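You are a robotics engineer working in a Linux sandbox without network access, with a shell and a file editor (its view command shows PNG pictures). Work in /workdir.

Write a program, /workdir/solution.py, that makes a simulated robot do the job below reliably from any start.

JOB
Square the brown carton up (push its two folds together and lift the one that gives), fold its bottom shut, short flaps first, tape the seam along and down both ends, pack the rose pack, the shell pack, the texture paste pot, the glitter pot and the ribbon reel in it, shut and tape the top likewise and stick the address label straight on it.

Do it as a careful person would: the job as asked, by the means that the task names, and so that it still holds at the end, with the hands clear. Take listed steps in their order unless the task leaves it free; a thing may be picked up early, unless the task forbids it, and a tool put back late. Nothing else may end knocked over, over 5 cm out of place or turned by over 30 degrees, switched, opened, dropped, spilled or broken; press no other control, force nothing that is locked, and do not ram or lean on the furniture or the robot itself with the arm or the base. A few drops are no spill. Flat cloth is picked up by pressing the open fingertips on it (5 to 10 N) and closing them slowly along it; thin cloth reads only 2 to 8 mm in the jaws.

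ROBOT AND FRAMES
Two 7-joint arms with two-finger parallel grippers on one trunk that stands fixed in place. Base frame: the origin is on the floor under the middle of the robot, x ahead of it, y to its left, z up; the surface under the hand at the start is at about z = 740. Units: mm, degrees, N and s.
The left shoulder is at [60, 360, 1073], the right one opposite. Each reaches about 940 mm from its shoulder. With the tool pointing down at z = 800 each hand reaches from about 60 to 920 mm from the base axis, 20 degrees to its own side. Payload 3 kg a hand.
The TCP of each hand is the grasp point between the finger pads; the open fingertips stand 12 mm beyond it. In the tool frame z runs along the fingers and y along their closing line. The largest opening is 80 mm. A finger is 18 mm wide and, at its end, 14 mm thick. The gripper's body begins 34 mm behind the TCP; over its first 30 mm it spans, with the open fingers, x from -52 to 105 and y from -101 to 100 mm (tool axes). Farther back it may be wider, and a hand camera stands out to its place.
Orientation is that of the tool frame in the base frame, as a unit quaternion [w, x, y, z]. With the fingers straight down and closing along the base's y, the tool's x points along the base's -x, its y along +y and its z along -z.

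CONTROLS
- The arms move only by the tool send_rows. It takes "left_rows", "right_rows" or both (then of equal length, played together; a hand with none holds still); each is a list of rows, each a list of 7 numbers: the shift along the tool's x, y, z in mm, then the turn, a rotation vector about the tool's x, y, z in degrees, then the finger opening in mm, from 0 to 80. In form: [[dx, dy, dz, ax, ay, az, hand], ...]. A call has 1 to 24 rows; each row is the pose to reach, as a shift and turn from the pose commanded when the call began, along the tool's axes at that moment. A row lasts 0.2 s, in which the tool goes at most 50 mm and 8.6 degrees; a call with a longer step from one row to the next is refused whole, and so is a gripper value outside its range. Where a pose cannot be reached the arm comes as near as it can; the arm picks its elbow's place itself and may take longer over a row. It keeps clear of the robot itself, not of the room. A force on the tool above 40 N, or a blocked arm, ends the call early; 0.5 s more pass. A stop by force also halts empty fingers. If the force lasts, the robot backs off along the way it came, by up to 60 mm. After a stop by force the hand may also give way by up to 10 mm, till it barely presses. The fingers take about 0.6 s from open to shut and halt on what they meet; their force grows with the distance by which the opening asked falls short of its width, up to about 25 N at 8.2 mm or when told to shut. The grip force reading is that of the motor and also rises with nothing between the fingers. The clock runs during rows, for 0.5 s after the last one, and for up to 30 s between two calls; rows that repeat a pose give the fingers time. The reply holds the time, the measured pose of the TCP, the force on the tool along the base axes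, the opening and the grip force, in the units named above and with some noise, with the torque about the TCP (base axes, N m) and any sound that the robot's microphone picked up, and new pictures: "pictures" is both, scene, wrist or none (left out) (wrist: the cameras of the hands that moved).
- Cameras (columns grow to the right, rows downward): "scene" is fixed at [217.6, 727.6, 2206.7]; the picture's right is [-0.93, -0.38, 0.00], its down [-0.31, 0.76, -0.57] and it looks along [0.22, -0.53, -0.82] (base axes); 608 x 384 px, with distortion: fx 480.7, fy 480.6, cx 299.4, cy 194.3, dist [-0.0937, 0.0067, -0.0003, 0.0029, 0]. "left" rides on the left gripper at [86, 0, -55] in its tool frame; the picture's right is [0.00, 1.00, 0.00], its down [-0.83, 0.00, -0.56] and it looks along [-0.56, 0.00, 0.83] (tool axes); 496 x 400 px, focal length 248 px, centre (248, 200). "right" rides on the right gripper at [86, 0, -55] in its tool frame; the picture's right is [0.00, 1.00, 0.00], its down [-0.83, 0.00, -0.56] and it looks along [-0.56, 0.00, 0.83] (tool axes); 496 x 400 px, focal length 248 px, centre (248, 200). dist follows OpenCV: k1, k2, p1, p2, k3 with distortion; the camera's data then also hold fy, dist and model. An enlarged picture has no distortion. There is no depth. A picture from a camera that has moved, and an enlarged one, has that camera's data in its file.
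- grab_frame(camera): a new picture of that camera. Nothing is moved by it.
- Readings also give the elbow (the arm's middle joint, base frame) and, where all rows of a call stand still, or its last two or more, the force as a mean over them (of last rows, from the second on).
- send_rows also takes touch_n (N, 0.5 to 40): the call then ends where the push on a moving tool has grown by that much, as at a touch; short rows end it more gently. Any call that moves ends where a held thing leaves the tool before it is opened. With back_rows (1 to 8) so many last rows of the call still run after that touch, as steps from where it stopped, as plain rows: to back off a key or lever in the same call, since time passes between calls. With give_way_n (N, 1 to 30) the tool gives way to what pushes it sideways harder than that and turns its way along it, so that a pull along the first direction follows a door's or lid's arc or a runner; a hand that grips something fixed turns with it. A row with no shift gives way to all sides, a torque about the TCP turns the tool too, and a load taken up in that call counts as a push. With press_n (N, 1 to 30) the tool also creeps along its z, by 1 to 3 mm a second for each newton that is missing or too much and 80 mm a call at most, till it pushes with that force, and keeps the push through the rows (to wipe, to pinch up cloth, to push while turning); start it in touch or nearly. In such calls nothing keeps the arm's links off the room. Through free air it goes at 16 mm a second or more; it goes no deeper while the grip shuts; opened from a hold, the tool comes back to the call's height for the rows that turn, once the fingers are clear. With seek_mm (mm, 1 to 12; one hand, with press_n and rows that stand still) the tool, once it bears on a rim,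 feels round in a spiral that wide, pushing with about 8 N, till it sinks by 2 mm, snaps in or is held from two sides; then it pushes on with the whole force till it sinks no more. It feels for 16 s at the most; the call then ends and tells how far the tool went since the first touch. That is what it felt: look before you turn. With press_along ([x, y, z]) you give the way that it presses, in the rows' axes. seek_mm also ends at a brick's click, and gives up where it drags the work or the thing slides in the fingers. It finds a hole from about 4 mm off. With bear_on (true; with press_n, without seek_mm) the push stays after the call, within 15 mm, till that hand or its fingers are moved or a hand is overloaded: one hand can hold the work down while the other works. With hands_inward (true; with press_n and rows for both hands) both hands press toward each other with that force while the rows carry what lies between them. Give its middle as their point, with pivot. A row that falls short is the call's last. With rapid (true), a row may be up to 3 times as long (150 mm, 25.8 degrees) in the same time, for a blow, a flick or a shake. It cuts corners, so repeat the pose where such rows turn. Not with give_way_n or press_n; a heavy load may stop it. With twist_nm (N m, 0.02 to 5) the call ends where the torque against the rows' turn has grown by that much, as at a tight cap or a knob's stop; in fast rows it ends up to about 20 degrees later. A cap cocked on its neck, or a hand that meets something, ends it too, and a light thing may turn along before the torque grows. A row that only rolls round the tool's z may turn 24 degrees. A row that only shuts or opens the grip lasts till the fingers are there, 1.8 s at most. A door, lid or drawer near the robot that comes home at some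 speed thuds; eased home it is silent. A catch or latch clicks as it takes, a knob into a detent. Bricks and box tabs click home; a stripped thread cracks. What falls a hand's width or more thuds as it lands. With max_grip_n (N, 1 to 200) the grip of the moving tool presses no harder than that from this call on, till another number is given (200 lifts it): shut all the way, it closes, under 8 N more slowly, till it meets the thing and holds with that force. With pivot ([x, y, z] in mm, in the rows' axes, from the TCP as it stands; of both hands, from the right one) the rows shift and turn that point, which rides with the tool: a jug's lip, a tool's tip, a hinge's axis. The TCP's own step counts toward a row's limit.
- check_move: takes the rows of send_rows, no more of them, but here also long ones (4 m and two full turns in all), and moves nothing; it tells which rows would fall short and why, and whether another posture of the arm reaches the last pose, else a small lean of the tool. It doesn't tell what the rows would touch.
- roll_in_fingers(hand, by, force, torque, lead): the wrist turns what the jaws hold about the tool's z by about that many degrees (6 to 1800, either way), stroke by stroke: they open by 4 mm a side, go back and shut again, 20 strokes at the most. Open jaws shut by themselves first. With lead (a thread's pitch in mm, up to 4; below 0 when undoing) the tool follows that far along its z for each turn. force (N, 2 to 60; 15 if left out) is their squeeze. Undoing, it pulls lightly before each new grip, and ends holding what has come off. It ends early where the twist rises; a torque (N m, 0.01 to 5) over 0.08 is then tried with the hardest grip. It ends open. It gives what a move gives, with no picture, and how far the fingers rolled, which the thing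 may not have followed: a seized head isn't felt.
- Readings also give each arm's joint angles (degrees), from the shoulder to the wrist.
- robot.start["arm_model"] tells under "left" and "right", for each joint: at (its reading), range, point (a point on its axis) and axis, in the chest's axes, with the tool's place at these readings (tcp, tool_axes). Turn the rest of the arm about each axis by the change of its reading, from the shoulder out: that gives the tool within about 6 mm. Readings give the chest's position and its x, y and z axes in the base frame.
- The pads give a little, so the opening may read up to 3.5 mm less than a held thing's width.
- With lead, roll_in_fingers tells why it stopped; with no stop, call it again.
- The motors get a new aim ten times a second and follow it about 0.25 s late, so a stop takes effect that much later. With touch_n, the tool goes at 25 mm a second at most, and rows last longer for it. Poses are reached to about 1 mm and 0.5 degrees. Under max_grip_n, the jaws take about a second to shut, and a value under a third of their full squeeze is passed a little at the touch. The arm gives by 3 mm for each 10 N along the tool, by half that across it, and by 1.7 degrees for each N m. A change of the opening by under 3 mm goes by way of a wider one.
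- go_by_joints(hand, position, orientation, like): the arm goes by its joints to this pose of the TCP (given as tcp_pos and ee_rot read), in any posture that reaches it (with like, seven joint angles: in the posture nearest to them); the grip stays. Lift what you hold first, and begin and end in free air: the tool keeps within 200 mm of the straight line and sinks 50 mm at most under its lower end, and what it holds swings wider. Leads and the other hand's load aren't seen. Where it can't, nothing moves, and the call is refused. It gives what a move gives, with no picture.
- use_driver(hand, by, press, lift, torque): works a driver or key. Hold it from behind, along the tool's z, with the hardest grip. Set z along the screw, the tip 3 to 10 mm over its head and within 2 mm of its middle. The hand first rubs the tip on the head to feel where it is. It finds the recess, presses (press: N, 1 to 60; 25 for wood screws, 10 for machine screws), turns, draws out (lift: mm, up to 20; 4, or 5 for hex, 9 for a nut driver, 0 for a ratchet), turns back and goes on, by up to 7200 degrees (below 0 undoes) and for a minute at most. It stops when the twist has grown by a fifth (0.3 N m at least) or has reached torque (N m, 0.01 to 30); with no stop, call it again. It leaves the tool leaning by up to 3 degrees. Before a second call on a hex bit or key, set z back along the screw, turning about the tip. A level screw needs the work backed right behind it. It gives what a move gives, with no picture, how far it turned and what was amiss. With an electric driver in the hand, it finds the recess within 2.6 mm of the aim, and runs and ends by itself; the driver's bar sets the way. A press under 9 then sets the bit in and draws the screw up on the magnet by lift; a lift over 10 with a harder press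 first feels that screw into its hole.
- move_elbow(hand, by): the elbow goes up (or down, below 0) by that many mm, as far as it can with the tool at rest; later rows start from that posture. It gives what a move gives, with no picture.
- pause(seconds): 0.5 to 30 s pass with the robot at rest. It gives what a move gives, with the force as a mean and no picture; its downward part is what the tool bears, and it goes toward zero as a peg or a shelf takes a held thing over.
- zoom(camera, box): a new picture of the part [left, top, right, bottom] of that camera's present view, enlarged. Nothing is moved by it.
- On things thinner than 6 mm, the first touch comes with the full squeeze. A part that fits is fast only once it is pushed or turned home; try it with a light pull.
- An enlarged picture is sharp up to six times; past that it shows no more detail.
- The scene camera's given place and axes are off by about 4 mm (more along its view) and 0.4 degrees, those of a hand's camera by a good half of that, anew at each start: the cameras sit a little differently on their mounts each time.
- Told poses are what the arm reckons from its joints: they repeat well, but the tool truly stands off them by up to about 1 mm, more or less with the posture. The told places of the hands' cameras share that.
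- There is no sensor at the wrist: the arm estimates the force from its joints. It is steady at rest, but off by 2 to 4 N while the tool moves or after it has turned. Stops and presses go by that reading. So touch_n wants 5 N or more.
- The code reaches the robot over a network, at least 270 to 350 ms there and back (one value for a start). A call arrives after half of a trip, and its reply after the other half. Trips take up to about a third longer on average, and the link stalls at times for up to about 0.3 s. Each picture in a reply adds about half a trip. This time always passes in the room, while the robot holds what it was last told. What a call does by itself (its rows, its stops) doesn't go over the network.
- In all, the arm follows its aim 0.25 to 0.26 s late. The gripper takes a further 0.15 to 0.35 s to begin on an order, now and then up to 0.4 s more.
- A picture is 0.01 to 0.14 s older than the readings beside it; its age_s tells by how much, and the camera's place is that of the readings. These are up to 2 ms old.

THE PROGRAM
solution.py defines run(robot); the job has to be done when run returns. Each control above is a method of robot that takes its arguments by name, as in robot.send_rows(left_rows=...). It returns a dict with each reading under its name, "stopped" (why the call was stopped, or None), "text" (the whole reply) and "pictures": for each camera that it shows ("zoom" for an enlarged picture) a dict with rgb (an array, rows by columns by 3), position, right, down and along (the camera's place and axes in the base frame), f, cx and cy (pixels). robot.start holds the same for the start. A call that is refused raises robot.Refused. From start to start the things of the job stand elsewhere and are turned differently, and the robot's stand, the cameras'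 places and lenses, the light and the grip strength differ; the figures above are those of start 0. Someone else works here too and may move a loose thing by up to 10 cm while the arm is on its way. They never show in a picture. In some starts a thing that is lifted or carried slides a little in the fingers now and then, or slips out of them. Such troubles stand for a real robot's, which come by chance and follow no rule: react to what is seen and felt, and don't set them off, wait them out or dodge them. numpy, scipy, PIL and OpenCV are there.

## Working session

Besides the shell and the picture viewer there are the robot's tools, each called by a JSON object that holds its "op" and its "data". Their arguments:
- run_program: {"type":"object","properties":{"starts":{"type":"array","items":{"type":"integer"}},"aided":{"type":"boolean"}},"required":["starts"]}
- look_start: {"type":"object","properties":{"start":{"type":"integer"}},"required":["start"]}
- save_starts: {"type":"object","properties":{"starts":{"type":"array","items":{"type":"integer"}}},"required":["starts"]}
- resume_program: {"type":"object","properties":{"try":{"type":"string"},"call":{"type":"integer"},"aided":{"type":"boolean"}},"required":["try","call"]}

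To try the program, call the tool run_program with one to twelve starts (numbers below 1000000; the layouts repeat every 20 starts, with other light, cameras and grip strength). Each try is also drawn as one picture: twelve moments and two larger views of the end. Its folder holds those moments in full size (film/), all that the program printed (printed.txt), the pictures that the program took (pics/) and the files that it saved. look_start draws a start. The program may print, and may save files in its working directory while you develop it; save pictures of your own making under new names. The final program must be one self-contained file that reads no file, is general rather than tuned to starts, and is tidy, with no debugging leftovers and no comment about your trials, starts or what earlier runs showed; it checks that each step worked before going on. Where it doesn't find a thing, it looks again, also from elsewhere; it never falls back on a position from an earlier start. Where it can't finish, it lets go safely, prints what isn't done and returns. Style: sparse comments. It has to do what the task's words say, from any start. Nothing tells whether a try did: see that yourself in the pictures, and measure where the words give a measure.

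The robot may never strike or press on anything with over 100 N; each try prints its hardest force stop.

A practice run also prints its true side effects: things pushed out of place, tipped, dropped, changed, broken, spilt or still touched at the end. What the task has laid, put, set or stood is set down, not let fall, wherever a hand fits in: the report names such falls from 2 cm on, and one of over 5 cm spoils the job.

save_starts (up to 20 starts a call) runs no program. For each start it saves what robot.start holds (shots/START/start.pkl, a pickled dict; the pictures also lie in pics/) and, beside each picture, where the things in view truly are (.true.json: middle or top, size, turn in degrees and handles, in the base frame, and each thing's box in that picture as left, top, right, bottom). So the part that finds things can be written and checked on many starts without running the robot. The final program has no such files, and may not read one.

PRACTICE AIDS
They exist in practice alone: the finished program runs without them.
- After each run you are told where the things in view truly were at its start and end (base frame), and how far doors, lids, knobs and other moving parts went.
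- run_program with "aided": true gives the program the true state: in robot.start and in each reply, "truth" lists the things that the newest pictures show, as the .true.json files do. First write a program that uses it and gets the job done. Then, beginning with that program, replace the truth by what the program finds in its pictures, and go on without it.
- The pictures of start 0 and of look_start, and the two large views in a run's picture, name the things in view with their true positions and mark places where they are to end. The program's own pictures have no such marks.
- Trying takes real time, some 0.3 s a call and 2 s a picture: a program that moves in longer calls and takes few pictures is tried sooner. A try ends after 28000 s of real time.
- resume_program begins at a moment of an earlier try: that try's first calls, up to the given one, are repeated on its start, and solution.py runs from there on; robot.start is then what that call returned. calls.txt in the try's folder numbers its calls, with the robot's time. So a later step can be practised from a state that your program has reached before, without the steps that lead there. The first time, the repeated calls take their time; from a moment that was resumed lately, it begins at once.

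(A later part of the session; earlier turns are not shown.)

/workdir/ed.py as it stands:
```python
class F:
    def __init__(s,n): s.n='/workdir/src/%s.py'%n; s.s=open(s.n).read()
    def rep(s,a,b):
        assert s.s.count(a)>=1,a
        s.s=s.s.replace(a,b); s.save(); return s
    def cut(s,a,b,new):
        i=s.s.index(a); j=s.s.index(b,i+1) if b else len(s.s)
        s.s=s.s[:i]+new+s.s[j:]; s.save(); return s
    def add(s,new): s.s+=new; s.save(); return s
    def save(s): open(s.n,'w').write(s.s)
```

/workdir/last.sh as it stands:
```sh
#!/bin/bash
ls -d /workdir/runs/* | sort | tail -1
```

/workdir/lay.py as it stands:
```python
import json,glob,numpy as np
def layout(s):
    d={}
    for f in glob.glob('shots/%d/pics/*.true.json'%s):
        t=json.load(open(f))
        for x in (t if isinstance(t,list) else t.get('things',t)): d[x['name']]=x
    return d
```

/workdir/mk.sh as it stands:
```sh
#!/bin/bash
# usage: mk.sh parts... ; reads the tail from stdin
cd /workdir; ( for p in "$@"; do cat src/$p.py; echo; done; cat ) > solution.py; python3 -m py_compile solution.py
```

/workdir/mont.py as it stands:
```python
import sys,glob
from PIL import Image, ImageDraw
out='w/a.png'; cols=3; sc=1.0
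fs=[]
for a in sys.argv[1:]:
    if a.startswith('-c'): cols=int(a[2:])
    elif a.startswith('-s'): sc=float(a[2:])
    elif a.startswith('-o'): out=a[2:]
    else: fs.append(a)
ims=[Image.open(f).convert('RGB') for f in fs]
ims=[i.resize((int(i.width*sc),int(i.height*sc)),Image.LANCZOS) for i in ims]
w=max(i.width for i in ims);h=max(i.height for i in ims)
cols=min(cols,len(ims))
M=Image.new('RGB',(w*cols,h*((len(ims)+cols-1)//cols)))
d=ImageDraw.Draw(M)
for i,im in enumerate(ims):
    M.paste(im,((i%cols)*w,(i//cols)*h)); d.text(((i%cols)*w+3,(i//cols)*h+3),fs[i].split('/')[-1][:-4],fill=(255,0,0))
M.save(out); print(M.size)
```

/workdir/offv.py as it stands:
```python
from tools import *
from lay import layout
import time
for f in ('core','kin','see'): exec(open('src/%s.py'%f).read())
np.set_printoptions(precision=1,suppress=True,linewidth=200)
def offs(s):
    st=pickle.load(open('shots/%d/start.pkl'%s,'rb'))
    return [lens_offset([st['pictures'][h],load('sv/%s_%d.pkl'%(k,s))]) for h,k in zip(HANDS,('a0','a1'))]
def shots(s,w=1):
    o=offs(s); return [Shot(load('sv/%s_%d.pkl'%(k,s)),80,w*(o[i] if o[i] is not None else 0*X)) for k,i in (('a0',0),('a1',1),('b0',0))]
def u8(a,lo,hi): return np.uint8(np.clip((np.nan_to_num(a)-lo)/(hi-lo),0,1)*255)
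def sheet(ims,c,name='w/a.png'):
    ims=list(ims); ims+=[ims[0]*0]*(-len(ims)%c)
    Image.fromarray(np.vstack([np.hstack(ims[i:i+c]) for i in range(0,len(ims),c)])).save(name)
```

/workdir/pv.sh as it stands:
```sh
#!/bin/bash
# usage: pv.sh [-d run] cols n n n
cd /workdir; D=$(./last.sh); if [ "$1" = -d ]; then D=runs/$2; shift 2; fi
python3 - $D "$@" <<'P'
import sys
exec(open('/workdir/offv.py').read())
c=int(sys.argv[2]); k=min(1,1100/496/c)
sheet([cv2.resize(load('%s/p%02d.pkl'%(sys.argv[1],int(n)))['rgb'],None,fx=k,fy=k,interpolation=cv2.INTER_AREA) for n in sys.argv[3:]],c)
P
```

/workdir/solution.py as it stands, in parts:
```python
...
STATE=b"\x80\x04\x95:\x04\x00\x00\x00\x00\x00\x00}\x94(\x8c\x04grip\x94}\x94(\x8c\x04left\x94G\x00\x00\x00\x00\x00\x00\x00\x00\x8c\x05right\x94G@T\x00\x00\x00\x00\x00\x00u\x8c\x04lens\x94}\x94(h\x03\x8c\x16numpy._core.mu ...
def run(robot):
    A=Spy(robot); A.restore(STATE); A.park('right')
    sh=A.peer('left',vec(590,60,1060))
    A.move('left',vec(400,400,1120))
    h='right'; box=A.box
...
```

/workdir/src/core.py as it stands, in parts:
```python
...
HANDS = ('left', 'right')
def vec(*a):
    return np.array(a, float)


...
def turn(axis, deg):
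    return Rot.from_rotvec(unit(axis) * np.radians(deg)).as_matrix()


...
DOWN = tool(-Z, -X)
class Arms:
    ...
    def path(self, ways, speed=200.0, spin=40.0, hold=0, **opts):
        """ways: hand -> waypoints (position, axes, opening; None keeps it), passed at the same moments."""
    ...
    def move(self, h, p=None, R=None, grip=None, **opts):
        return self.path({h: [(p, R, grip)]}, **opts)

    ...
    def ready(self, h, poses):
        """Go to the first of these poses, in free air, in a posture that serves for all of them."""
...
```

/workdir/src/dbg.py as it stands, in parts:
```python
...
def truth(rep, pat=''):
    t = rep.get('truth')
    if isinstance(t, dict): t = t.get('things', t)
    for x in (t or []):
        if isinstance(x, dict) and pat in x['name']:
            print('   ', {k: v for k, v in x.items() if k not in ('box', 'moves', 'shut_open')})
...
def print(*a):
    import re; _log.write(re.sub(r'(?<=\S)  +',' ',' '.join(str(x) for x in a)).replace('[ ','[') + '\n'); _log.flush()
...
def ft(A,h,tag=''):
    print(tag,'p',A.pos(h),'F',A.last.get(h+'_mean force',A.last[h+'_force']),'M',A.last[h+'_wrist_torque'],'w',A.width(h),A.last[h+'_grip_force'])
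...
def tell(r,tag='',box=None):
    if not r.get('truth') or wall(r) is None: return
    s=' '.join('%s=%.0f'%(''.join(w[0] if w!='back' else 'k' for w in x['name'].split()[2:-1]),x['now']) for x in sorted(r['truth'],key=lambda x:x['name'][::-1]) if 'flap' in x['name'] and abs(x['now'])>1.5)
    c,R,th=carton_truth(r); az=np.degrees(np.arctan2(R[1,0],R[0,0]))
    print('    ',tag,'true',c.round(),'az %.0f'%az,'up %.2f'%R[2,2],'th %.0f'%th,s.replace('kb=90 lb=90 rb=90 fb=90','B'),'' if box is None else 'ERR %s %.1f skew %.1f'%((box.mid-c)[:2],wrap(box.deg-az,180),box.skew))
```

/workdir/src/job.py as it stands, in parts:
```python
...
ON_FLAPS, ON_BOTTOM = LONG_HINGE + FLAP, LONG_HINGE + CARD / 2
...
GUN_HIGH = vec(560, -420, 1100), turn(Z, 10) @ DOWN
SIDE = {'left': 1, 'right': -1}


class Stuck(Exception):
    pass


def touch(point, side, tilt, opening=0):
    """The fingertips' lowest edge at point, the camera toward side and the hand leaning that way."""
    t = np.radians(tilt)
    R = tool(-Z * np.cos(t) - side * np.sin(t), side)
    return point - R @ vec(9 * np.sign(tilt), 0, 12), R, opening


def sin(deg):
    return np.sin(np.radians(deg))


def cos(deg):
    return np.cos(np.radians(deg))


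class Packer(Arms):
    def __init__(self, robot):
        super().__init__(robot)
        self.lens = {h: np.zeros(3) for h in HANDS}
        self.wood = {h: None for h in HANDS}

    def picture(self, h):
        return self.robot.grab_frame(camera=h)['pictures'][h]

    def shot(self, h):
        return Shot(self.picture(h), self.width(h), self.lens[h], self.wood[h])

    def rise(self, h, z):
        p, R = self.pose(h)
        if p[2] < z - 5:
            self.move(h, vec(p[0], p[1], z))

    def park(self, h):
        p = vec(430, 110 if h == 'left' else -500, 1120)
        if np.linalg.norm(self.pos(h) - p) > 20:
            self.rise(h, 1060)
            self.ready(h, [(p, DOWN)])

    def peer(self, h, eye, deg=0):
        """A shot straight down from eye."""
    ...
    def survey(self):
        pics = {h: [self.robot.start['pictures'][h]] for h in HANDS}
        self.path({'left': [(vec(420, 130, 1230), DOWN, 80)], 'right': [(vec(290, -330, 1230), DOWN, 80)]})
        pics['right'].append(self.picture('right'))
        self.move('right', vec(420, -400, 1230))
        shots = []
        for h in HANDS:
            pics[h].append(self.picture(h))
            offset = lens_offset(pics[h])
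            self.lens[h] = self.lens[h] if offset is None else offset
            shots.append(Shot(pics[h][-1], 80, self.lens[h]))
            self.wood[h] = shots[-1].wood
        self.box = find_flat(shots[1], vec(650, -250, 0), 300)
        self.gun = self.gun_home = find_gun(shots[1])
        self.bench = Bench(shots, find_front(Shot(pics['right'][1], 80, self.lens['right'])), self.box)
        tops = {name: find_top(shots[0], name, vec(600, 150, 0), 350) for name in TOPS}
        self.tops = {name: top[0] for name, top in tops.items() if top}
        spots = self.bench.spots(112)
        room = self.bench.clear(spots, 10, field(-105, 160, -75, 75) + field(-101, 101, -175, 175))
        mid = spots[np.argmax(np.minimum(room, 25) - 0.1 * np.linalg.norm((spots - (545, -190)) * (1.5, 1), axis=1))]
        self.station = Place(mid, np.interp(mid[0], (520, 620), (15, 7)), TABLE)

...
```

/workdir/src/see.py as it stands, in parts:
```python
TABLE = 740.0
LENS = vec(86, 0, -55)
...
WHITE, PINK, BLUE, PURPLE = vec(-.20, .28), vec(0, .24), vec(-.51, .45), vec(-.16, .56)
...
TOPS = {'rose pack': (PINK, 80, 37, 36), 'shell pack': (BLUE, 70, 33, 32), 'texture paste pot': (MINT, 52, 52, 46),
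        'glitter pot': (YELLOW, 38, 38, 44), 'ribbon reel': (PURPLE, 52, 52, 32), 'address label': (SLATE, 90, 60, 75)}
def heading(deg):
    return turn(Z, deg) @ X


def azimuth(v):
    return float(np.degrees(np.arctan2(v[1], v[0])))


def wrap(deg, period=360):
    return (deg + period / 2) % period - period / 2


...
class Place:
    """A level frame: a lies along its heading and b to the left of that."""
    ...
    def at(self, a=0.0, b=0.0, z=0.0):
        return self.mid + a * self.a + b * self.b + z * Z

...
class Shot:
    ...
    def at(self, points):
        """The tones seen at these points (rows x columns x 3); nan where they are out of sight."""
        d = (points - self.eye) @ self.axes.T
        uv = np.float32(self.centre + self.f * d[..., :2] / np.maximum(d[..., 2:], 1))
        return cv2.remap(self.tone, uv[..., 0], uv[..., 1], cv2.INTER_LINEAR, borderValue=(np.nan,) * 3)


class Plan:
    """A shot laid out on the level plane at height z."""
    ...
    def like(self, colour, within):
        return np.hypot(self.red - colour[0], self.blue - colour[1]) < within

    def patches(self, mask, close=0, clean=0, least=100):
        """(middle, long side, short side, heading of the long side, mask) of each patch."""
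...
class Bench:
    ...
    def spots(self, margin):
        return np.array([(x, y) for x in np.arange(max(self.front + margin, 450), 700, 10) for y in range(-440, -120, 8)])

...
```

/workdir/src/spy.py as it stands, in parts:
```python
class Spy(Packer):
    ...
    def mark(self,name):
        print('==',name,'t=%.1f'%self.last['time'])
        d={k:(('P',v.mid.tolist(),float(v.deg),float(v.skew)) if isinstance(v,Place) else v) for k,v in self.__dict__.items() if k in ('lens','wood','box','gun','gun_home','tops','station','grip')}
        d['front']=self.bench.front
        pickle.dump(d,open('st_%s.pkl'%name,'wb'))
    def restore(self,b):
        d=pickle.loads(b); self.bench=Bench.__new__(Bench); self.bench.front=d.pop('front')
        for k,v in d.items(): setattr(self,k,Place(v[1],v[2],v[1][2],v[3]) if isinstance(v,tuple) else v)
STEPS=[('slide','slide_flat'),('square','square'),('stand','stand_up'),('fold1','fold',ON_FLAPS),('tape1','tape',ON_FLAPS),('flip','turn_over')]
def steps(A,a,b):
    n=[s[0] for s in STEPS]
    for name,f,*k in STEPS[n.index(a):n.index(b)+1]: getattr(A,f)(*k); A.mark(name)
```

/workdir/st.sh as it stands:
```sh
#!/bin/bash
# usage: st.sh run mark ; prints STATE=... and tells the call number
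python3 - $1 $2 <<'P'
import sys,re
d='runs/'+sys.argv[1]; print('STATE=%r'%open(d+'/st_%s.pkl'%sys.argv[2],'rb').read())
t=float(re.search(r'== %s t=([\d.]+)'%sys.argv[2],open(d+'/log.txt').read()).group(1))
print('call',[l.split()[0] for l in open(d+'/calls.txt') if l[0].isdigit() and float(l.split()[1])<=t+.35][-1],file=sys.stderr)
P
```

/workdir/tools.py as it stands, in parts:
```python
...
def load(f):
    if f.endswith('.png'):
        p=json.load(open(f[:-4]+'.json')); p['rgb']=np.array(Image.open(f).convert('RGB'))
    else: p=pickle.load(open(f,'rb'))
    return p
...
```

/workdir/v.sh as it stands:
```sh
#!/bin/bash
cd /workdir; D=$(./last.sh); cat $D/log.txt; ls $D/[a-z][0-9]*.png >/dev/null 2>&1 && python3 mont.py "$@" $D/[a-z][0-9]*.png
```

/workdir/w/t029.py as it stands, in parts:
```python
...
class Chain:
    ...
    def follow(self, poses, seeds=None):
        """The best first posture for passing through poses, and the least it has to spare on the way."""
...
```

View /workdir/w/a.png

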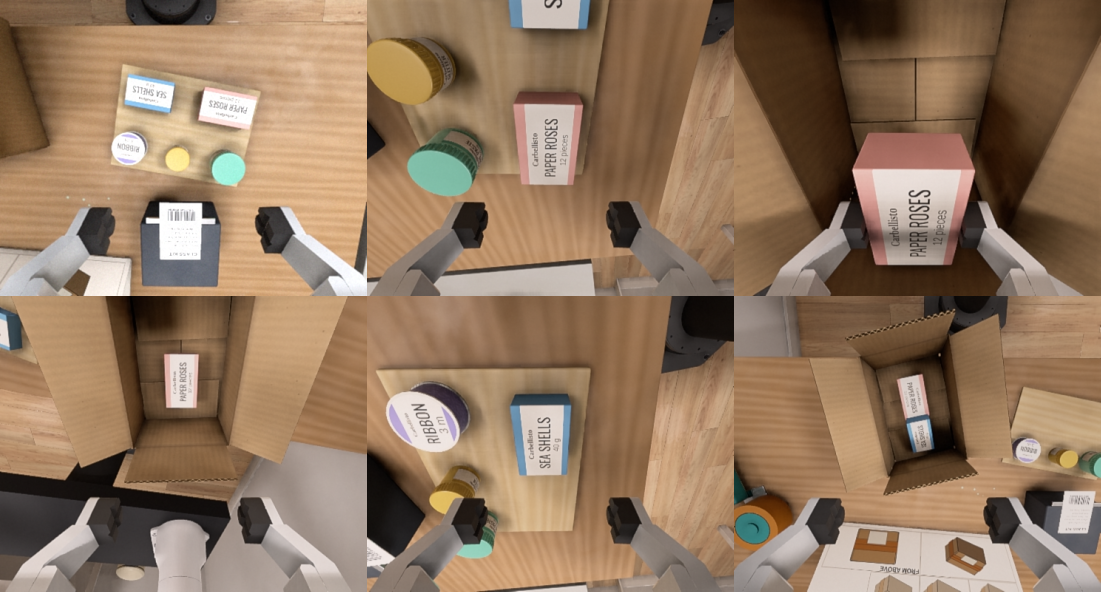

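```bash
cd /workdir && cat > w/t.py <<'E'
exec(open('offv.py').read())
np.set_printoptions(precision=2)
pts={'rose white':('rose pack',[(-33,12),(33,12),(33,-12)]),'rose band':('rose pack',[(0,22),(0,-22)]),'shell band':('shell pack',[(0,19.5),(0,-19.5)]),'paste':('texture paste pot',[(0,0)]),'glit':('glitter pot',[(0,0)]),'reel band':('ribbon reel',[(0,19),(0,-19)]),'label':('address label',[(0,-38),(0,38)]),'slate':('address label',[(45,20),(-45,20),(45,-20),(-45,-20)])}
R={k:[] for k in pts}
for s in range(20):
    sh=shots(s)[2]; L=layout(s)
    for k,(n,P) in pts.items():
        if n in L:
            pl=Place(L[n]['centre'],L[n]['yaw'],740+TOPS[n][3]); R[k].append(np.nanmedian(sh.at(np.array([[pl.at(a+d,b) for a,b in P for d in (-2,0,2)]]))[0],axis=0))
for k in R: print(k,np.nanmin(R[k],0),np.nanmedian(R[k],0),np.nanmax(R[k],0))
L=layout(0); print(L['address label'],L['label feeder'])
E
python3 - < w/t.py
```

```text
rose white [ 0.41 -0.23  0.24] [ 0.59 -0.2   0.28] [ 0.69 -0.13  0.33]
rose band [ 0.31 -0.11  0.23] [ 0.4  -0.    0.25] [0.44 0.04 0.26]
shell band [ 0.2  -0.56  0.33] [ 0.3  -0.51  0.46] [ 0.38 -0.4   0.49]
paste [ 0.2  -0.72  0.15] [ 0.42 -0.65  0.18] [ 0.49 -0.56  0.2 ]
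glit [ 0.18 -0.09 -0.46] [ 0.34 -0.05 -0.3 ] [ 0.4  -0.03 -0.2 ]
reel band [ 0.14 -0.18  0.4 ] [ 0.24 -0.16  0.52] [ 0.33 -0.15  0.59]
label [ 0.34 -0.24  0.26] [ 0.53 -0.21  0.29] [ 0.68 -0.19  0.33]
slate [-0.52 -0.24  0.26] [-0.11 -0.22  0.31] [ 0.69 -0.18  0.35]
{'name': 'address label', 'centre': [756.0, 55.0, 815.0], 'size': [60.0, 90.0, 0.0], 'yaw': -91.0, 'tilt': 0, 'foot_top_z': [814.0, 816.0], 'box': [143, 266, 192, 304]} {'name': 'label feeder', 'centre': [794.0, 54.0, 777.0], 'size': [120.0, 118.0, 75.0], 'yaw': -91.0, 'tilt': 0, 'foot_top_z': [740.0, 815.0], 'box': [130, 246, 217, 321]}<stdin>:9: RuntimeWarning: All-NaN slice encountered
```

```bash
cd /workdir && python3 - <<'E'
from ed import F
f=F('see')
f.cut("WHITE, PINK","\n\ndef heading",'''WHITE, PINK, BLUE, PURPLE = vec(-.20, .28), vec(.02, .24), vec(-.50, .44), vec(-.16, .52)
MINT, YELLOW = vec(-.64, .18), vec(-.05, -.33)

# Telling colour, length, width and height.
GOODS = {'rose pack': (PINK, 80, 50, 30), 'shell pack': (BLUE, 70, 45, 26), 'texture paste pot': (MINT, 52, 52, 40),
         'glitter pot': (YELLOW, 38, 38, 38), 'ribbon reel': (PURPLE, 52, 52, 26)}
''')
f.cut("def find_top","class Bench",'''def find_good(shot, name, near, within):
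    """A thing's top face at about the height of near, headed along its long side."""
    colour, length, width, _ = GOODS[name]
    plan = Plan(shot, near[2], near - within, near + within, 1.0 if within > 150 else 0.5)
    tinted = plan.like(colour, 0.2 if name.endswith('pot') else 0.14)
    face = tinted if name.endswith('pot') else tinted | plan.like(WHITE, 0.11) | plan.like((WHITE + colour) / 2, 0.11)
    found = []
    for *_, mask in plan.patches(face & plan.seen & (plan.light > -1.2), close=3, clean=6, least=500):
        bright = plan.light > np.percentile(plan.light[mask > 0], 85) - (0.22 if name.endswith('pot') else 0.45)
        for mid, long, short, deg, top in plan.patches((mask > 0) & bright, close=4, clean=7, least=500):
            misfit = abs(long - length) + abs(short - width)
            if misfit < 20 and tinted[top > 0].mean() > 0.05:
                found.append((misfit, Place(mid, deg, near[2], (long - length, short - width, tinted[top > 0].mean()))))
    return min(found, key=lambda f: f[0])[1] if found else None


def find_label(shot, near, within):
    """The label at the height of near, headed along its long side and away from the robot."""
    plan = Plan(shot, near[2], near - within, near + within, 1.0 if within > 150 else 0.5)
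    for *_, mask in plan.patches(plan.like(WHITE, 0.13) & (plan.light > -1.2), close=3, clean=12, least=4000):
        bright = plan.light > np.percentile(plan.light[mask > 0], 95) - 0.4
        for mid, long, short, deg, _ in plan.patches((mask > 0) & bright, close=3, clean=12, least=4000):
            if abs(long - 90) < 6 and abs(short - 60) < 6:
                return Place(mid, wrap(deg, 180), near[2], (long - 90, short - 60, 0))
    return None


''')
E
cat > w/t.py <<'E'
exec(open('offv.py').read())
np.set_printoptions(precision=2)
for k in (0,2):
  R={n:[] for n in list(GOODS)+['address label']}; miss={n:[] for n in R}
  for s in range(20):
    sh=shots(s)[k]; L=layout(s); L.update({x['name']:x for x in load('sv/b0_%d.pkl'%s).get('truth') or []})
    for n in R:
        r=find_good(sh,n,vec(600,150,746+GOODS[n][3]),350) if n in GOODS else find_label(sh,vec(700,100,815),300)
        if r is None: miss[n].append(s)
        elif n in L: R[n].append([np.linalg.norm(r.mid[:2]-L[n]['centre'][:2]),wrap(r.deg-L[n]['yaw'],90)*(n[-1] in 'kl' and n!='ribbon reel'),*r.skew])
  for n in R: print(k,n,np.min(R[n],0),np.max(R[n],0),'miss',miss[n])
E
time python3 - < w/t.py
```

```text
0 rose pack [ 1.12 -1.02  1.33 -0.28  0.06] [5.3  0.96 4.9  3.16 0.33] miss []
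0 shell pack [ 1.27 -1.42  0.34  0.    0.07] [4.5  2.   4.08 4.   0.23] miss []
0 texture paste pot [ 0.5  -0.   -4.62 -6.    1.  ] [ 4.6  -0.   -2.   -3.21  1.  ] miss []
0 glitter pot [  0.5    0.    -6.47 -11.84   0.89] [ 4.72  0.   -1.   -1.94  1.  ] miss [3, 10, 18]
0 ribbon reel [ 0.71 -0.    0.63 -1.01  0.1 ] [ 4.27 -0.    5.69  2.11  0.17] miss [0, 18]
0 address label [ 0.25 -2.    1.3   1.89  0.  ] [5.87 1.09 5.37 5.73 0.  ] miss [0, 2, 17, 18]
2 rose pack [ 0.52 -0.62  0.   -0.35  0.18] [2.74 0.9  2.   1.01 0.3 ] miss []
2 shell pack [ 0.15 -1.49 -0.16 -1.2   0.17] [3.13 0.96 1.36 1.67 0.24] miss []
2 texture paste pot [ 0.22  0.   -3.21 -4.    1.  ] [ 2.24  0.   -1.   -1.8   1.  ] miss []
2 glitter pot [ 0.5  -0.   -3.35 -5.    0.98] [ 3.64 -0.   -1.   -1.    1.  ] miss []
2 ribbon reel [ 0.5   0.   -1.02 -1.46  0.12] [3.58 0.   5.   1.   0.16] miss []
2 address label [ 0.68 -2.29  0.    0.29  0.  ] [2.72 1.   2.95 5.78 0.  ] miss [5, 7, 9, 16, 19]
real	0m28.626s
user	0m27.598s
sys	0m2.903s
```

```bash
cd /workdir && python3 - <<'E'
from ed import F
f=F('see')
f.rep("Place(mid, deg, near[2], (long - length, short - width, tinted[top > 0].mean()))","Place(mid, deg, near[2])")
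f.rep("abs(long - 90) < 6 and abs(short - 60) < 6","abs(long - 92) < 8 and abs(short - 62) < 8")
f.rep(", near[2], (long - 90, short - 60, 0))",", near[2])")
f=F('job')
f.rep("p = vec(430, 110 if h == 'left' else -500, 1120)","p = vec(410, 360 if h == 'left' else -520, 1120)")
f.cut("        tops = {name: find_top","        spots = self.bench.spots(112)","""        self.note_things(shots[0])
""")
f.rep("""        self.wood = {h: None for h in HANDS}
""","""        self.wood = {h: None for h in HANDS}
        self.things, self.packed = {}, []
""")
f.rep("SIDE = {'left': 1, 'right': -1}","""SIDE = {'left': 1, 'right': -1}
OTHER = {'left': 'right', 'right': 'left'}
LABEL, LABEL_HEIGHT = 'address label', 75

# Where the fingertips go along the carton, the hand's lean there, the thing's hang beyond that, and the depth of the grip.
BERTHS = {'rose pack': (-56, 10, 35, 11), 'shell pack': (56, 10, 37, 10), 'texture paste pot': (55, 10, 0, 11),
          'glitter pot': (-56, 10, 0, 12), 'ribbon reel': (-4, -7, 0, 8)}""")
f.rep("class Packer(Arms):",'''def hand_points(opening):
    blocks = (((-9, 9), opening / 2 + 14, (12,)), ((-11, 11), opening / 2 + 26, (-7,)), ((-52,), 22, (-44, -79)),
              ((73, 105), 25, (-41,)), ((-45, 0, 45), 35, (-110, -160, -220)), *(((-19, 19), y, (-34, -105)) for y in range(21, 102, 20)))
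    return np.array([(x, s * y, z) for xs, y, zs in blocks for x in xs for z in zs for s in (-1, 1)], float)


def clearance(points, blocks):
    """The least distance of the points from upright blocks (top face, half sides, rounding)."""
    least = np.inf
    for top, half, rounding in blocks:
        d = points - top.mid
        aside = np.linalg.norm(np.maximum(np.abs(d @ np.c_[top.a, top.b]) - half, 0), axis=1) - rounding
        least = min(least, np.maximum(aside, d[:, 2]).min())
    return least


class Packer(Arms):''')
f.add('''
    def note_things(self, shot):
        """Notes where the label and the goods outside the carton are, and tells which ones the shot shows."""
        found = {name: find_good(shot, name, vec(*shot.eye[:2], TABLE + 6 + GOODS[name][3]), 420)
                 for name in GOODS if name not in self.packed}
        found[LABEL] = find_label(shot, vec(*shot.eye[:2], TABLE + LABEL_HEIGHT), 520)
        found = {name: top for name, top in found.items() if top}
        self.things.update(found)
        return found

    def hunt(self, name):
        near = [top.mid for other, top in self.things.items() if other == name or name not in self.things]
        eyes = [vec(self.bench.front + x, y, 1170) for y in (100, 330, -200, -480) for x in (230, 80)]
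        for eye in [np.mean(near, axis=0) + vec(-20, 0, 300)] * bool(near) + eyes:
            h = 'left' if eye[1] > -110 else 'right'
            self.park(OTHER[h])
            if name in self.note_things(self.peer(h, eye)):
                return self.things[name]
        raise Stuck('the %s is not to be seen' % name)

    def berth(self, name, z=0):
        a, lean, _, _ = BERTHS[name]
        R = touch(Z, -np.sign(a) * self.box.a, lean)[1]
        return self.box.at(a, 0, ON_BOTTOM * 2 - 46 * cos(lean) + 19 * abs(sin(lean)) + z) - 12 * R[:, 2], R

    def plan_pick(self, name):
        """The hand and the pose for taking a thing so that it hangs as wanted in the carton."""
        top, (_, length, width, _), (_, lean, hang, depth) = self.things[name], GOODS[name], BERTHS[name]
        blocks = [(self.box.place(z=150), (92, 120), 10), (self.box.place(z=172), (95, 65), 10)]
        for other, place in self.things.items():
            if other == LABEL:
                blocks += [(place, (35, 20), 10), (place.place(38), (50, 50), 10)]
            elif other != name:
                a, b = np.array(GOODS[other][1:3]) / 2
                blocks.append((place, (0, 0), a) if a == b else (place, (a - 5, b - 5), 5))
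        options = []
        for deg in (0, 180) if hang else range(0, 360, 15):
            for tilt in np.linspace(hang, lean, 4) if hang else (0,):
                for sway in (0, -4, 4, -8, 8) if hang else (0,):
                    side = heading(top.deg + deg)
                    R = turn(side, sway) @ touch(Z, side, lean - tilt)[1]
                    p = top.mid - depth * Z - side * bool(hang) * (length / 2 - 13) - 12 * R[:, 2]
                    room = clearance(p + hand_points(width + 14) @ R.T, blocks)
                    options.append((-4 * min(room, 6) - 0.1 * min(room, 20) - 0.5 * tilt + abs(sway), p, R, (deg, tilt, sway, room)))
        for _, p, R, info in sorted(options, key=lambda o: o[0]):
            poses = [(p + 230 * Z, R), (p, R), (p + 230 * Z, R), self.berth(name, 190), self.berth(name)]
            spare, h = max((self.chain[h].follow(poses)[1], h) for h in HANDS)
            if spare > 8:
                print('   pick', name, h, np.array(info), round(spare))
                return h, poses
        raise Stuck('the %s is out of reach' % name)

    def pack_one(self, name):
        top, width = self.hunt(name), GOODS[name][2]
        h, poses = self.plan_pick(name)
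        p, R = poses[1]
        self.park(OTHER[h])
        self.grip[h] = 80
        self.ready(h, poses)
        look = turn(Z, azimuth(-R[:, 0])) @ turn(Y, 15) @ DOWN
        self.move(h, top.mid + 95 * Z - 35 * look[:, 0], look)
        now = find_good(self.shot(h), name, top.mid, 120)
        print('   shift', now.mid - top.mid); truth(self.rep, name)
        p = p + now.mid - top.mid
        self.path({h: [(p + 50 * Z, R, width + 14), (p + 20 * Z,)]})
        self.move(h, p, touch_n=10)
        self.move(h, grip=0, hold=2); ft(self, h, 'grip')
        self.path({h: poses[2:4] + [self.berth(name, 50)]}, speed=150)
        self.shot(h)
        self.move(h, *self.berth(name, -5), speed=40, hold=2); ft(self, h, 'down'); print(self.berth(name)[0])
        self.shot(h); truth(self.rep, name)
        self.move(h, grip=width + 8, hold=3)
        self.move(h, *self.berth(name, 190))
        self.shot(h); truth(self.rep, name); tell(self.rep)
        self.packed.append(name)
        del self.things[name]

    def pack(self):
        for name in GOODS:
            self.pack_one(name)
''')
f=F('spy')
f.rep("'gun_home','tops','station'","'gun_home','packed','station'")
f.rep("        d['front']=","        d['things']={k:(v.mid.tolist(),float(v.deg)) for k,v in self.things.items()}\n        d['front']=")
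f.rep("        for k,v in d.items(): setattr","        self.things={k:Place(m,g,m[2]) for k,(m,g) in d.pop('things',{}).items()}\n        for k,v in d.items(): setattr")
f.rep("('flip','turn_over')]","('flip','turn_over'),('spread','spread'),('pack','pack'),('lift','raise_flaps'),('fold2','fold',ON_BOTTOM),('tape2','tape',ON_BOTTOM),('label','label')]")
E
(./st.sh 037_start0 spread; cat <<'E'
def run(robot):
    A=Spy(robot); A.restore(STATE); A.hunt(LABEL)
    steps(A,'pack','pack'); A.park('left')
    A.peer('right',A.box.at(z=410)); tell(A.rep); truth(A.rep,'p')
E
) | ./mk.sh core kin see dbg job spy
```

```text
call 197
```

{"op": "resume_program", "data": {"try": "037_start0", "call": 197, "aided": true}}

```text
start 0: the program crashed; ended at 426 s after 2 calls; force stops 0; side effects: none; picture: runs/039_start0/film.png
truly, at the start (base frame, mm): brown carton middle [626.0, -282.0, 742.0], turned -112.0 degrees; rose pack middle [578.0, 126.0, 761.0], turned -101.0 degrees; brown carton inside top [585.0, -265.0, 813.0], turned -112.0 degrees; shell pack middle [556.0, 9.0, 759.0], turned -101.0 degrees; texture paste pot middle [670.0, 129.0, 766.0], turned -101.0 degrees; glitter pot middle [655.0, 51.0, 765.0], turned -101.0 degrees; ribbon reel middle [640.0, -28.0, 759.0], turned -101.0 degrees; address label middle [756.0, 55.0, 815.0], turned -91.0 degrees; order board middle [611.0, 59.0, 743.0], turned -101.0 degrees; brown carton back bottom flap middle [494.0, -379.0, 751.0], turned to 0.0 degrees (shut 90.0, open 0.0); brown carton back wall middle [574.0, -412.0, 751.0], turned to 178.0 degrees (shut 90.0, open 0.0); brown carton front bottom flap middle [546.0, -250.0, 742.0], turned to 0.0 degrees (shut 90.0, open 0.0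); brown carton left bottom flap middle [561.0, -223.0, 748.0], turned to 0.0 degrees (shut 90.0, open 0.0); brown carton back top flap middle [654.0, -444.0, 751.0], turned to 0.0 degrees (shut 90.0, open 0.0); brown carton left wall middle [637.0, -254.0, 748.0], turned to 2.0 degrees (shut 90.0, open 0.0); label feeder middle [794.0, 54.0, 777.0], turned -91.0 degrees
truly, at the end (base frame, mm): brown carton middle [574.0, -335.0, 792.0], turned -169.0 degrees; rose pack middle [578.0, 126.0, 761.0], turned -101.0 degrees; brown carton inside top [560.0, -264.0, 748.0], turned -169.0 degrees; shell pack middle [556.0, 9.0, 759.0], turned -101.0 degrees; texture paste pot middle [670.0, 129.0, 766.0], turned -101.0 degrees; glitter pot middle [655.0, 51.0, 765.0], turned -101.0 degrees; ribbon reel middle [640.0, -28.0, 759.0], turned -101.0 degrees; address label middle [756.0, 55.0, 815.0], turned -91.0 degrees; brown carton right top flap middle [458.0, -285.0, 875.0], turned to 0.2 degrees (shut 90.0, open 0.0); brown carton front top flap middle [579.0, -362.0, 865.0], turned to -51.4 degrees (shut 90.0, open 0.0); brown carton back top flap middle [535.0, -168.0, 866.0], turned to -51.1 degrees (shut 90.0, open 0.0); brown carton right wall middle [457.0, -285.0, 792.0], turned to 87.7 degrees (shut 90.0, open 0.0); order board middle [611.0, 59.0, 743.0], turned -101.0 degrees; brown carton left top flap middle [657.0, -245.0, 875.0], turned to 0.0 degrees (shut 90.0, open 0.0)
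truly, parts that move: brown carton back bottom flap turns from 90 (shut) to 0 (open) degrees: 0 at the start, 0 to 0 on the way, 0 at the end; brown carton back wall turns from 90 (shut) to 0 (open) degrees: 178 at the start, 92.3 to 178 on the way, 92.3 at the end; brown carton front bottom flap turns from 90 (shut) to 0 (open) degrees: 0 at the start, 0 to 0 on the way, 0 at the end; brown carton left bottom flap turns from 90 (shut) to 0 (open) degrees: 0 at the start, 0 to 89.7 on the way, 89.7 at the end; brown carton back top flap turns from 90 (shut) to 0 (open) degrees: 0 at the start, -51.1 to 0 on the way, -51.1 at the end; brown carton left wall turns from 90 (shut) to 0 (open) degrees: 2 at the start, 2 to 87.7 on the way, 87.7 at the end; brown carton left top flap turns from 90 (shut) to 0 (open) degrees: 0 at the start, 0 to 0 on the way, 0 at the end; brown carton front top flap turns from 90 (shut) to 0 (open) degrees: -51.4 at the start, -51.4 to -51.4 on the way, -51.4 at the end
  return _methods._mean(a, axis=axis, dtype=dtype,
  ret = ret.dtype.type(ret / rcount)
Traceback (most recent call last):
  File "solution.py", line 1112, in run
    A=Spy(robot); A.restore(STATE); A.hunt(LABEL)
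                                    ~~~~~~^^^^^^^
  File "solution.py", line 1019, in hunt
    if name in self.note_things(self.peer(h, eye)):
                                ~~~~~~~~~^^^^^^^^
  File "solution.py", line 675, in peer
    self.ready(h, [(p, R)])
    ~~~~~~~~~~^^^^^^^^^^^^^
  File "solution.py", line 129, in ready
    self.jump(h, *poses[0][:2], like=q)
    ~~~~~~~~~^^^^^^^^^^^^^^^^^^^^^^^^^^
  File "solution.py", line 116, in jump
    self.last = self.robot.go_by_joints(hand=h, position=[float(a) for a in p], orientation=quat(R), **extra)
                ~~~~~~~~~~~~~~~~~~~~~~~^^^^^^^^^^^^^^^^^^^^^^^^^^^^^^^^^^^^^^^^^^^^^^^^^^^^^^^^^^^^^^^^^^^^^^
Refused: it found no way there; nothing moved
```

```bash
cd /workdir && ./v.sh | grep -v flap | sed "s/'size'[^]]*], //; s/'//g"; ls $(./last.sh)
```

```text
   TIGHT left -14 [731.2 100. 1084.8]
calls.txt
film
film.png
log.txt
printed.txt
solution.py
```

```bash
cd /workdir && python3 - <<'E'
from ed import F
f=F('job')
f.cut("    def peer(","        self.rise(h, min(p[2], 1060))",'''    def peer(self, h, eye):
        """A shot straight down from eye, or aslant from nearer by where the arm is too short."""
        for lean, back in ((24, 0), (14, 55), (4, 115), (-6, 185)):
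            R = turn(Y, lean) @ DOWN
            p = eye - back * X - R @ LENS
            if self.chain[h].follow([(p, R)])[1] > 8:
                break
''')
f.rep("PEERING = turn(Y, 24) @ DOWN\n","")
f.rep("[np.mean(near, axis=0) + vec(-20, 0, 300)] * bool(near) + eyes","([np.mean(near, axis=0) + vec(-20, 0, 300)] if near else []) + eyes")
E
(./st.sh 037_start0 spread; cat <<'E'
def run(robot):
    A=Spy(robot); A.restore(STATE); A.hunt(LABEL)
    steps(A,'pack','pack'); A.park('left')
    A.peer('right',A.box.at(z=410)); tell(A.rep); truth(A.rep,'p')
E
) | ./mk.sh core kin see dbg job spy
```

```text
call 197
```

{"op": "resume_program", "data": {"try": "037_start0", "call": 197, "aided": true}}

```text
start 0: the program ran to its end; ended at 648 s after 104 calls; force stops 0; side effects: shell pack was let fall 2 cm into its place; picture: runs/040_start0/film.png
truly, at the start (base frame, mm): brown carton middle [626.0, -282.0, 742.0], turned -112.0 degrees; rose pack middle [578.0, 126.0, 761.0], turned -101.0 degrees; brown carton inside top [585.0, -265.0, 813.0], turned -112.0 degrees; shell pack middle [556.0, 9.0, 759.0], turned -101.0 degrees; texture paste pot middle [670.0, 129.0, 766.0], turned -101.0 degrees; glitter pot middle [655.0, 51.0, 765.0], turned -101.0 degrees; ribbon reel middle [640.0, -28.0, 759.0], turned -101.0 degrees; address label middle [756.0, 55.0, 815.0], turned -91.0 degrees; order board middle [611.0, 59.0, 743.0], turned -101.0 degrees; brown carton back bottom flap middle [494.0, -379.0, 751.0], turned to 0.0 degrees (shut 90.0, open 0.0); brown carton back wall middle [574.0, -412.0, 751.0], turned to 178.0 degrees (shut 90.0, open 0.0); brown carton front bottom flap middle [546.0, -250.0, 742.0], turned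 to 0.0 degrees (shut 90.0, open 0.0); brown carton left bottom flap middle [561.0, -223.0, 748.0], turned to 0.0 degrees (shut 90.0, open 0.0); brown carton back top flap middle [654.0, -444.0, 751.0], turned to 0.0 degrees (shut 90.0, open 0.0); brown carton left wall middle [637.0, -254.0, 748.0], turned to 2.0 degrees (shut 90.0, open 0.0); label feeder middle [794.0, 54.0, 777.0], turned -91.0 degrees
truly, at the end (base frame, mm): brown carton middle [574.0, -335.0, 792.0], turned -169.0 degrees; rose pack middle [512.0, -275.0, 762.0], turned -168.0 degrees; brown carton inside top [560.0, -264.0, 748.0], turned -169.0 degrees; shell pack middle [612.0, -252.0, 760.0], turned -169.0 degrees; texture paste pot middle [611.0, -255.0, 793.0], turned -44.0 degrees; glitter pot middle [506.0, -275.0, 796.0], turned 54.0 degrees; ribbon reel middle [559.0, -265.0, 789.0], turned 61.0 degrees; address label middle [756.0, 55.0, 815.0], turned -91.0 degrees; brown carton left top flap middle [657.0, -245.0, 875.0], turned to 0.0 degrees (shut 90.0, open 0.0); brown carton front top flap middle [580.0, -362.0, 865.0], turned to -51.4 degrees (shut 90.0, open 0.0); brown carton back top flap middle [535.0, -168.0, 865.0], turned to -51.1 degrees (shut 90.0, open 0.0); brown carton right top flap middle [458.0, -285.0, 875.0], turned to 0.2 degrees (shut 90.0, open 0.0); brown carton left wall middle [657.0, -245.0, 792.0], turned to 87.7 degrees (shut 90.0, open 0.0); brown carton back wall middle [541.0, -195.0, 792.0], turned to 92.3 degrees (shut 90.0, open 0.0); brown carton right wall middle [458.0, -285.0, 792.0], turned to 87.7 degrees (shut 90.0, open 0.0); brown carton left bottom flap middle [623.0, -253.0, 745.0], turned to 89.7 degrees (shut 90.0, open 0.0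)
truly, parts that move: brown carton back bottom flap turns from 90 (shut) to 0 (open) degrees: 0 at the start, 0 to 90 on the way, 90 at the end; brown carton back wall turns from 90 (shut) to 0 (open) degrees: 178 at the start, 92.3 to 178 on the way, 92.3 at the end; brown carton front bottom flap turns from 90 (shut) to 0 (open) degrees: 0 at the start, 0 to 90 on the way, 90 at the end; brown carton left bottom flap turns from 90 (shut) to 0 (open) degrees: 0 at the start, 0 to 89.7 on the way, 89.7 at the end; brown carton back top flap turns from 90 (shut) to 0 (open) degrees: 0 at the start, -81.4 to 0 on the way, -51.1 at the end; brown carton left wall turns from 90 (shut) to 0 (open) degrees: 2 at the start, 2 to 87.7 on the way, 87.7 at the end; brown carton left top flap turns from 90 (shut) to 0 (open) degrees: 0 at the start, 0 to 0 on the way, 0 at the end; brown carton front top flap turns from 90 (shut) to 0 (open) degrees: -51.4 at the start, -82.2 to -51.4 on the way, -51.4 at the end
```

```bash
cd /workdir && ./v.sh | grep -v flap | sed "s/'size'[^]]*], //; s/'//g"; ls $(./last.sh) | grep -c ^p.*pkl
```

```text
   pick rose pack right [0. 35. 0. 14.7] 19
   shift [-1.8 1.7 0. ]
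    {name: rose pack, centre: [578.0, 126.0, 761.0], yaw: -101.0, tilt: 0, foot_top_z: [746.0, 776.0]}
grip p [571.4 94.7 776.2] F [-0.66, 0.8, 0.44] M [-0.14, -0.07, -0.07] w 48.4 24.6
down p [505.5 -275.6 815.5] F [-1.62, -2.0, 14.58] M [0.1, -0.38, 0.04] w 48.4 24.7
[503.8 -276.1 814.7]
    {name: rose pack, centre: [524.0, -272.0, 785.0], yaw: -169.0, tilt: 34, foot_top_z: [750.0, 820.0]}
    {name: rose pack, centre: [512.0, -275.0, 762.0], yaw: -168.0, tilt: 0, foot_top_z: [747.0, 777.0]}
      true [557. -265. 792.] az -169 up -1.00 th 88 rb=90 kt=-51 ft=-51 
   pick shell pack right [180. 37. 0. 10.4] 25
   shift [-0.4 -0.8 0. ]
    {name: shell pack, centre: [556.0, 9.0, 759.0], yaw: -101.0, tilt: 0, foot_top_z: [746.0, 772.0]}
grip p [563.5 33.1 772.4] F [0.07, 0.2, 1.74] M [0.11, -0.01, 0.01] w 44.5 24.3
down p [611.1 -255. 816.7] F [1.45, 3.36, 16.29] M [-0.39, 0.71, -0.14] w 44.5 24.7
[609.4 -254.6 814.7]
    {name: shell pack, centre: [598.0, -257.0, 791.0], yaw: -170.0, tilt: 37, foot_top_z: [759.0, 822.0]}
    {name: shell pack, centre: [612.0, -252.0, 760.0], yaw: -169.0, tilt: 0, foot_top_z: [747.0, 773.0]}
      true [557. -265. 792.] az -169 up -1.00 th 88 kb=90 lb=90 fb=90 kt=-51 ft=-51 
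   pick texture paste pot right [45. 0. 0. 19.7] 11
   shift [-1. 1.2 0. ]
    {name: texture paste pot, centre: [670.0, 129.0, 766.0], yaw: -101.0, tilt: 0, foot_top_z: [746.0, 786.0]}
grip p [670. 127.6 784.4] F [-0.67, 0.52, 0.88] M [-0.05, -0.28, -0.06] w 50.9 25.3
down p [610.3 -256.1 816.4] F [-5.3, -0.52, 11.89] M [0.31, -0.42, -0.04] w 50.9 25.1
[608.4 -254.8 814.7]
    {name: texture paste pot, centre: [610.0, -256.0, 798.0], yaw: -44.0, tilt: 0, foot_top_z: [778.0, 818.0]}
    {name: texture paste pot, centre: [611.0, -255.0, 793.0], yaw: -44.0, tilt: 0, foot_top_z: [773.0, 813.0]}
      true [557. -265. 792.] az -169 up -1.00 th 88 kb=90 lb=90 fb=90 kt=-51 ft=-51 
   pick glitter pot right [180. 0. 0. 19.4] 28
   note: right hand out of reach, approached as far as the arm can: row 4 (row 4: the arm is stretched; short by 6.0 mm and 1.0 degrees)
   shift [-0. -4.3 0. ]
    {name: glitter pot, centre: [655.0, 51.0, 765.0], yaw: -101.0, tilt: 0, foot_top_z: [746.0, 784.0]}
grip p [652. 47. 783.8] F [-0.23, 0.09, 0.58] M [-0.1, -0.02, -0.05] w 36.4 24.9
down p [506.4 -276.3 815.4] F [-4.47, -2.88, 13.2] M [0.34, -0.77, 0.04] w 36.4 24.6
[503.8 -276.1 814.7]
    {name: glitter pot, centre: [502.0, -277.0, 796.0], yaw: 54.0, tilt: 1, foot_top_z: [777.0, 816.0]}
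    {name: glitter pot, centre: [506.0, -275.0, 796.0], yaw: 54.0, tilt: 0, foot_top_z: [777.0, 815.0]}
      true [558. -265. 792.] az -169 up -1.00 th 88 rb=90 kt=-51 ft=-51 
   pick ribbon reel right [75. 0. 0. 29.6] 28
   shift [0.6 0.4 0. ]
    {name: ribbon reel, centre: [640.0, -28.0, 759.0], yaw: -101.0, tilt: 0, foot_top_z: [746.0, 772.0]}
grip p [642.3 -29.6 776.5] F [1.21, -0.65, 1.88] M [0.08, 0.09, 0.0] w 50.2 25.1
down p [553.3 -266.6 815.8] F [-4.14, -0.79, 15.46] M [0.34, -0.34, 0.21] w 50.2 24.7
[551.2 -266.5 813.5]
    {name: ribbon reel, centre: [555.0, -266.0, 798.0], yaw: 60.0, tilt: 0, foot_top_z: [785.0, 811.0]}
    {name: ribbon reel, centre: [559.0, -265.0, 789.0], yaw: 61.0, tilt: 7, foot_top_z: [772.0, 806.0]}
      true [557. -265. 792.] az -169 up -1.00 th 88 fb=90 kt=-51 ft=-51 
== pack t=639.0
      true [557. -265. 792.] az -169 up -1.00 th 88 lb=90 kt=-51 ft=-51 
    {name: rose pack, centre: [512.0, -275.0, 762.0], yaw: -168.0, tilt: 0, foot_top_z: [747.0, 777.0]}
    {name: shell pack, centre: [612.0, -252.0, 760.0], yaw: -169.0, tilt: 0, foot_top_z: [747.0, 773.0]}
    {name: texture paste pot, centre: [611.0, -255.0, 793.0], yaw: -44.0, tilt: 0, foot_top_z: [773.0, 813.0]}
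    {name: glitter pot, centre: [506.0, -275.0, 796.0], yaw: 54.0, tilt: 0, foot_top_z: [777.0, 815.0]}
27
```

```bash
cd /workdir && ./pv.sh 3 8 10 11 18 25 27
```

```text
(no output)
```

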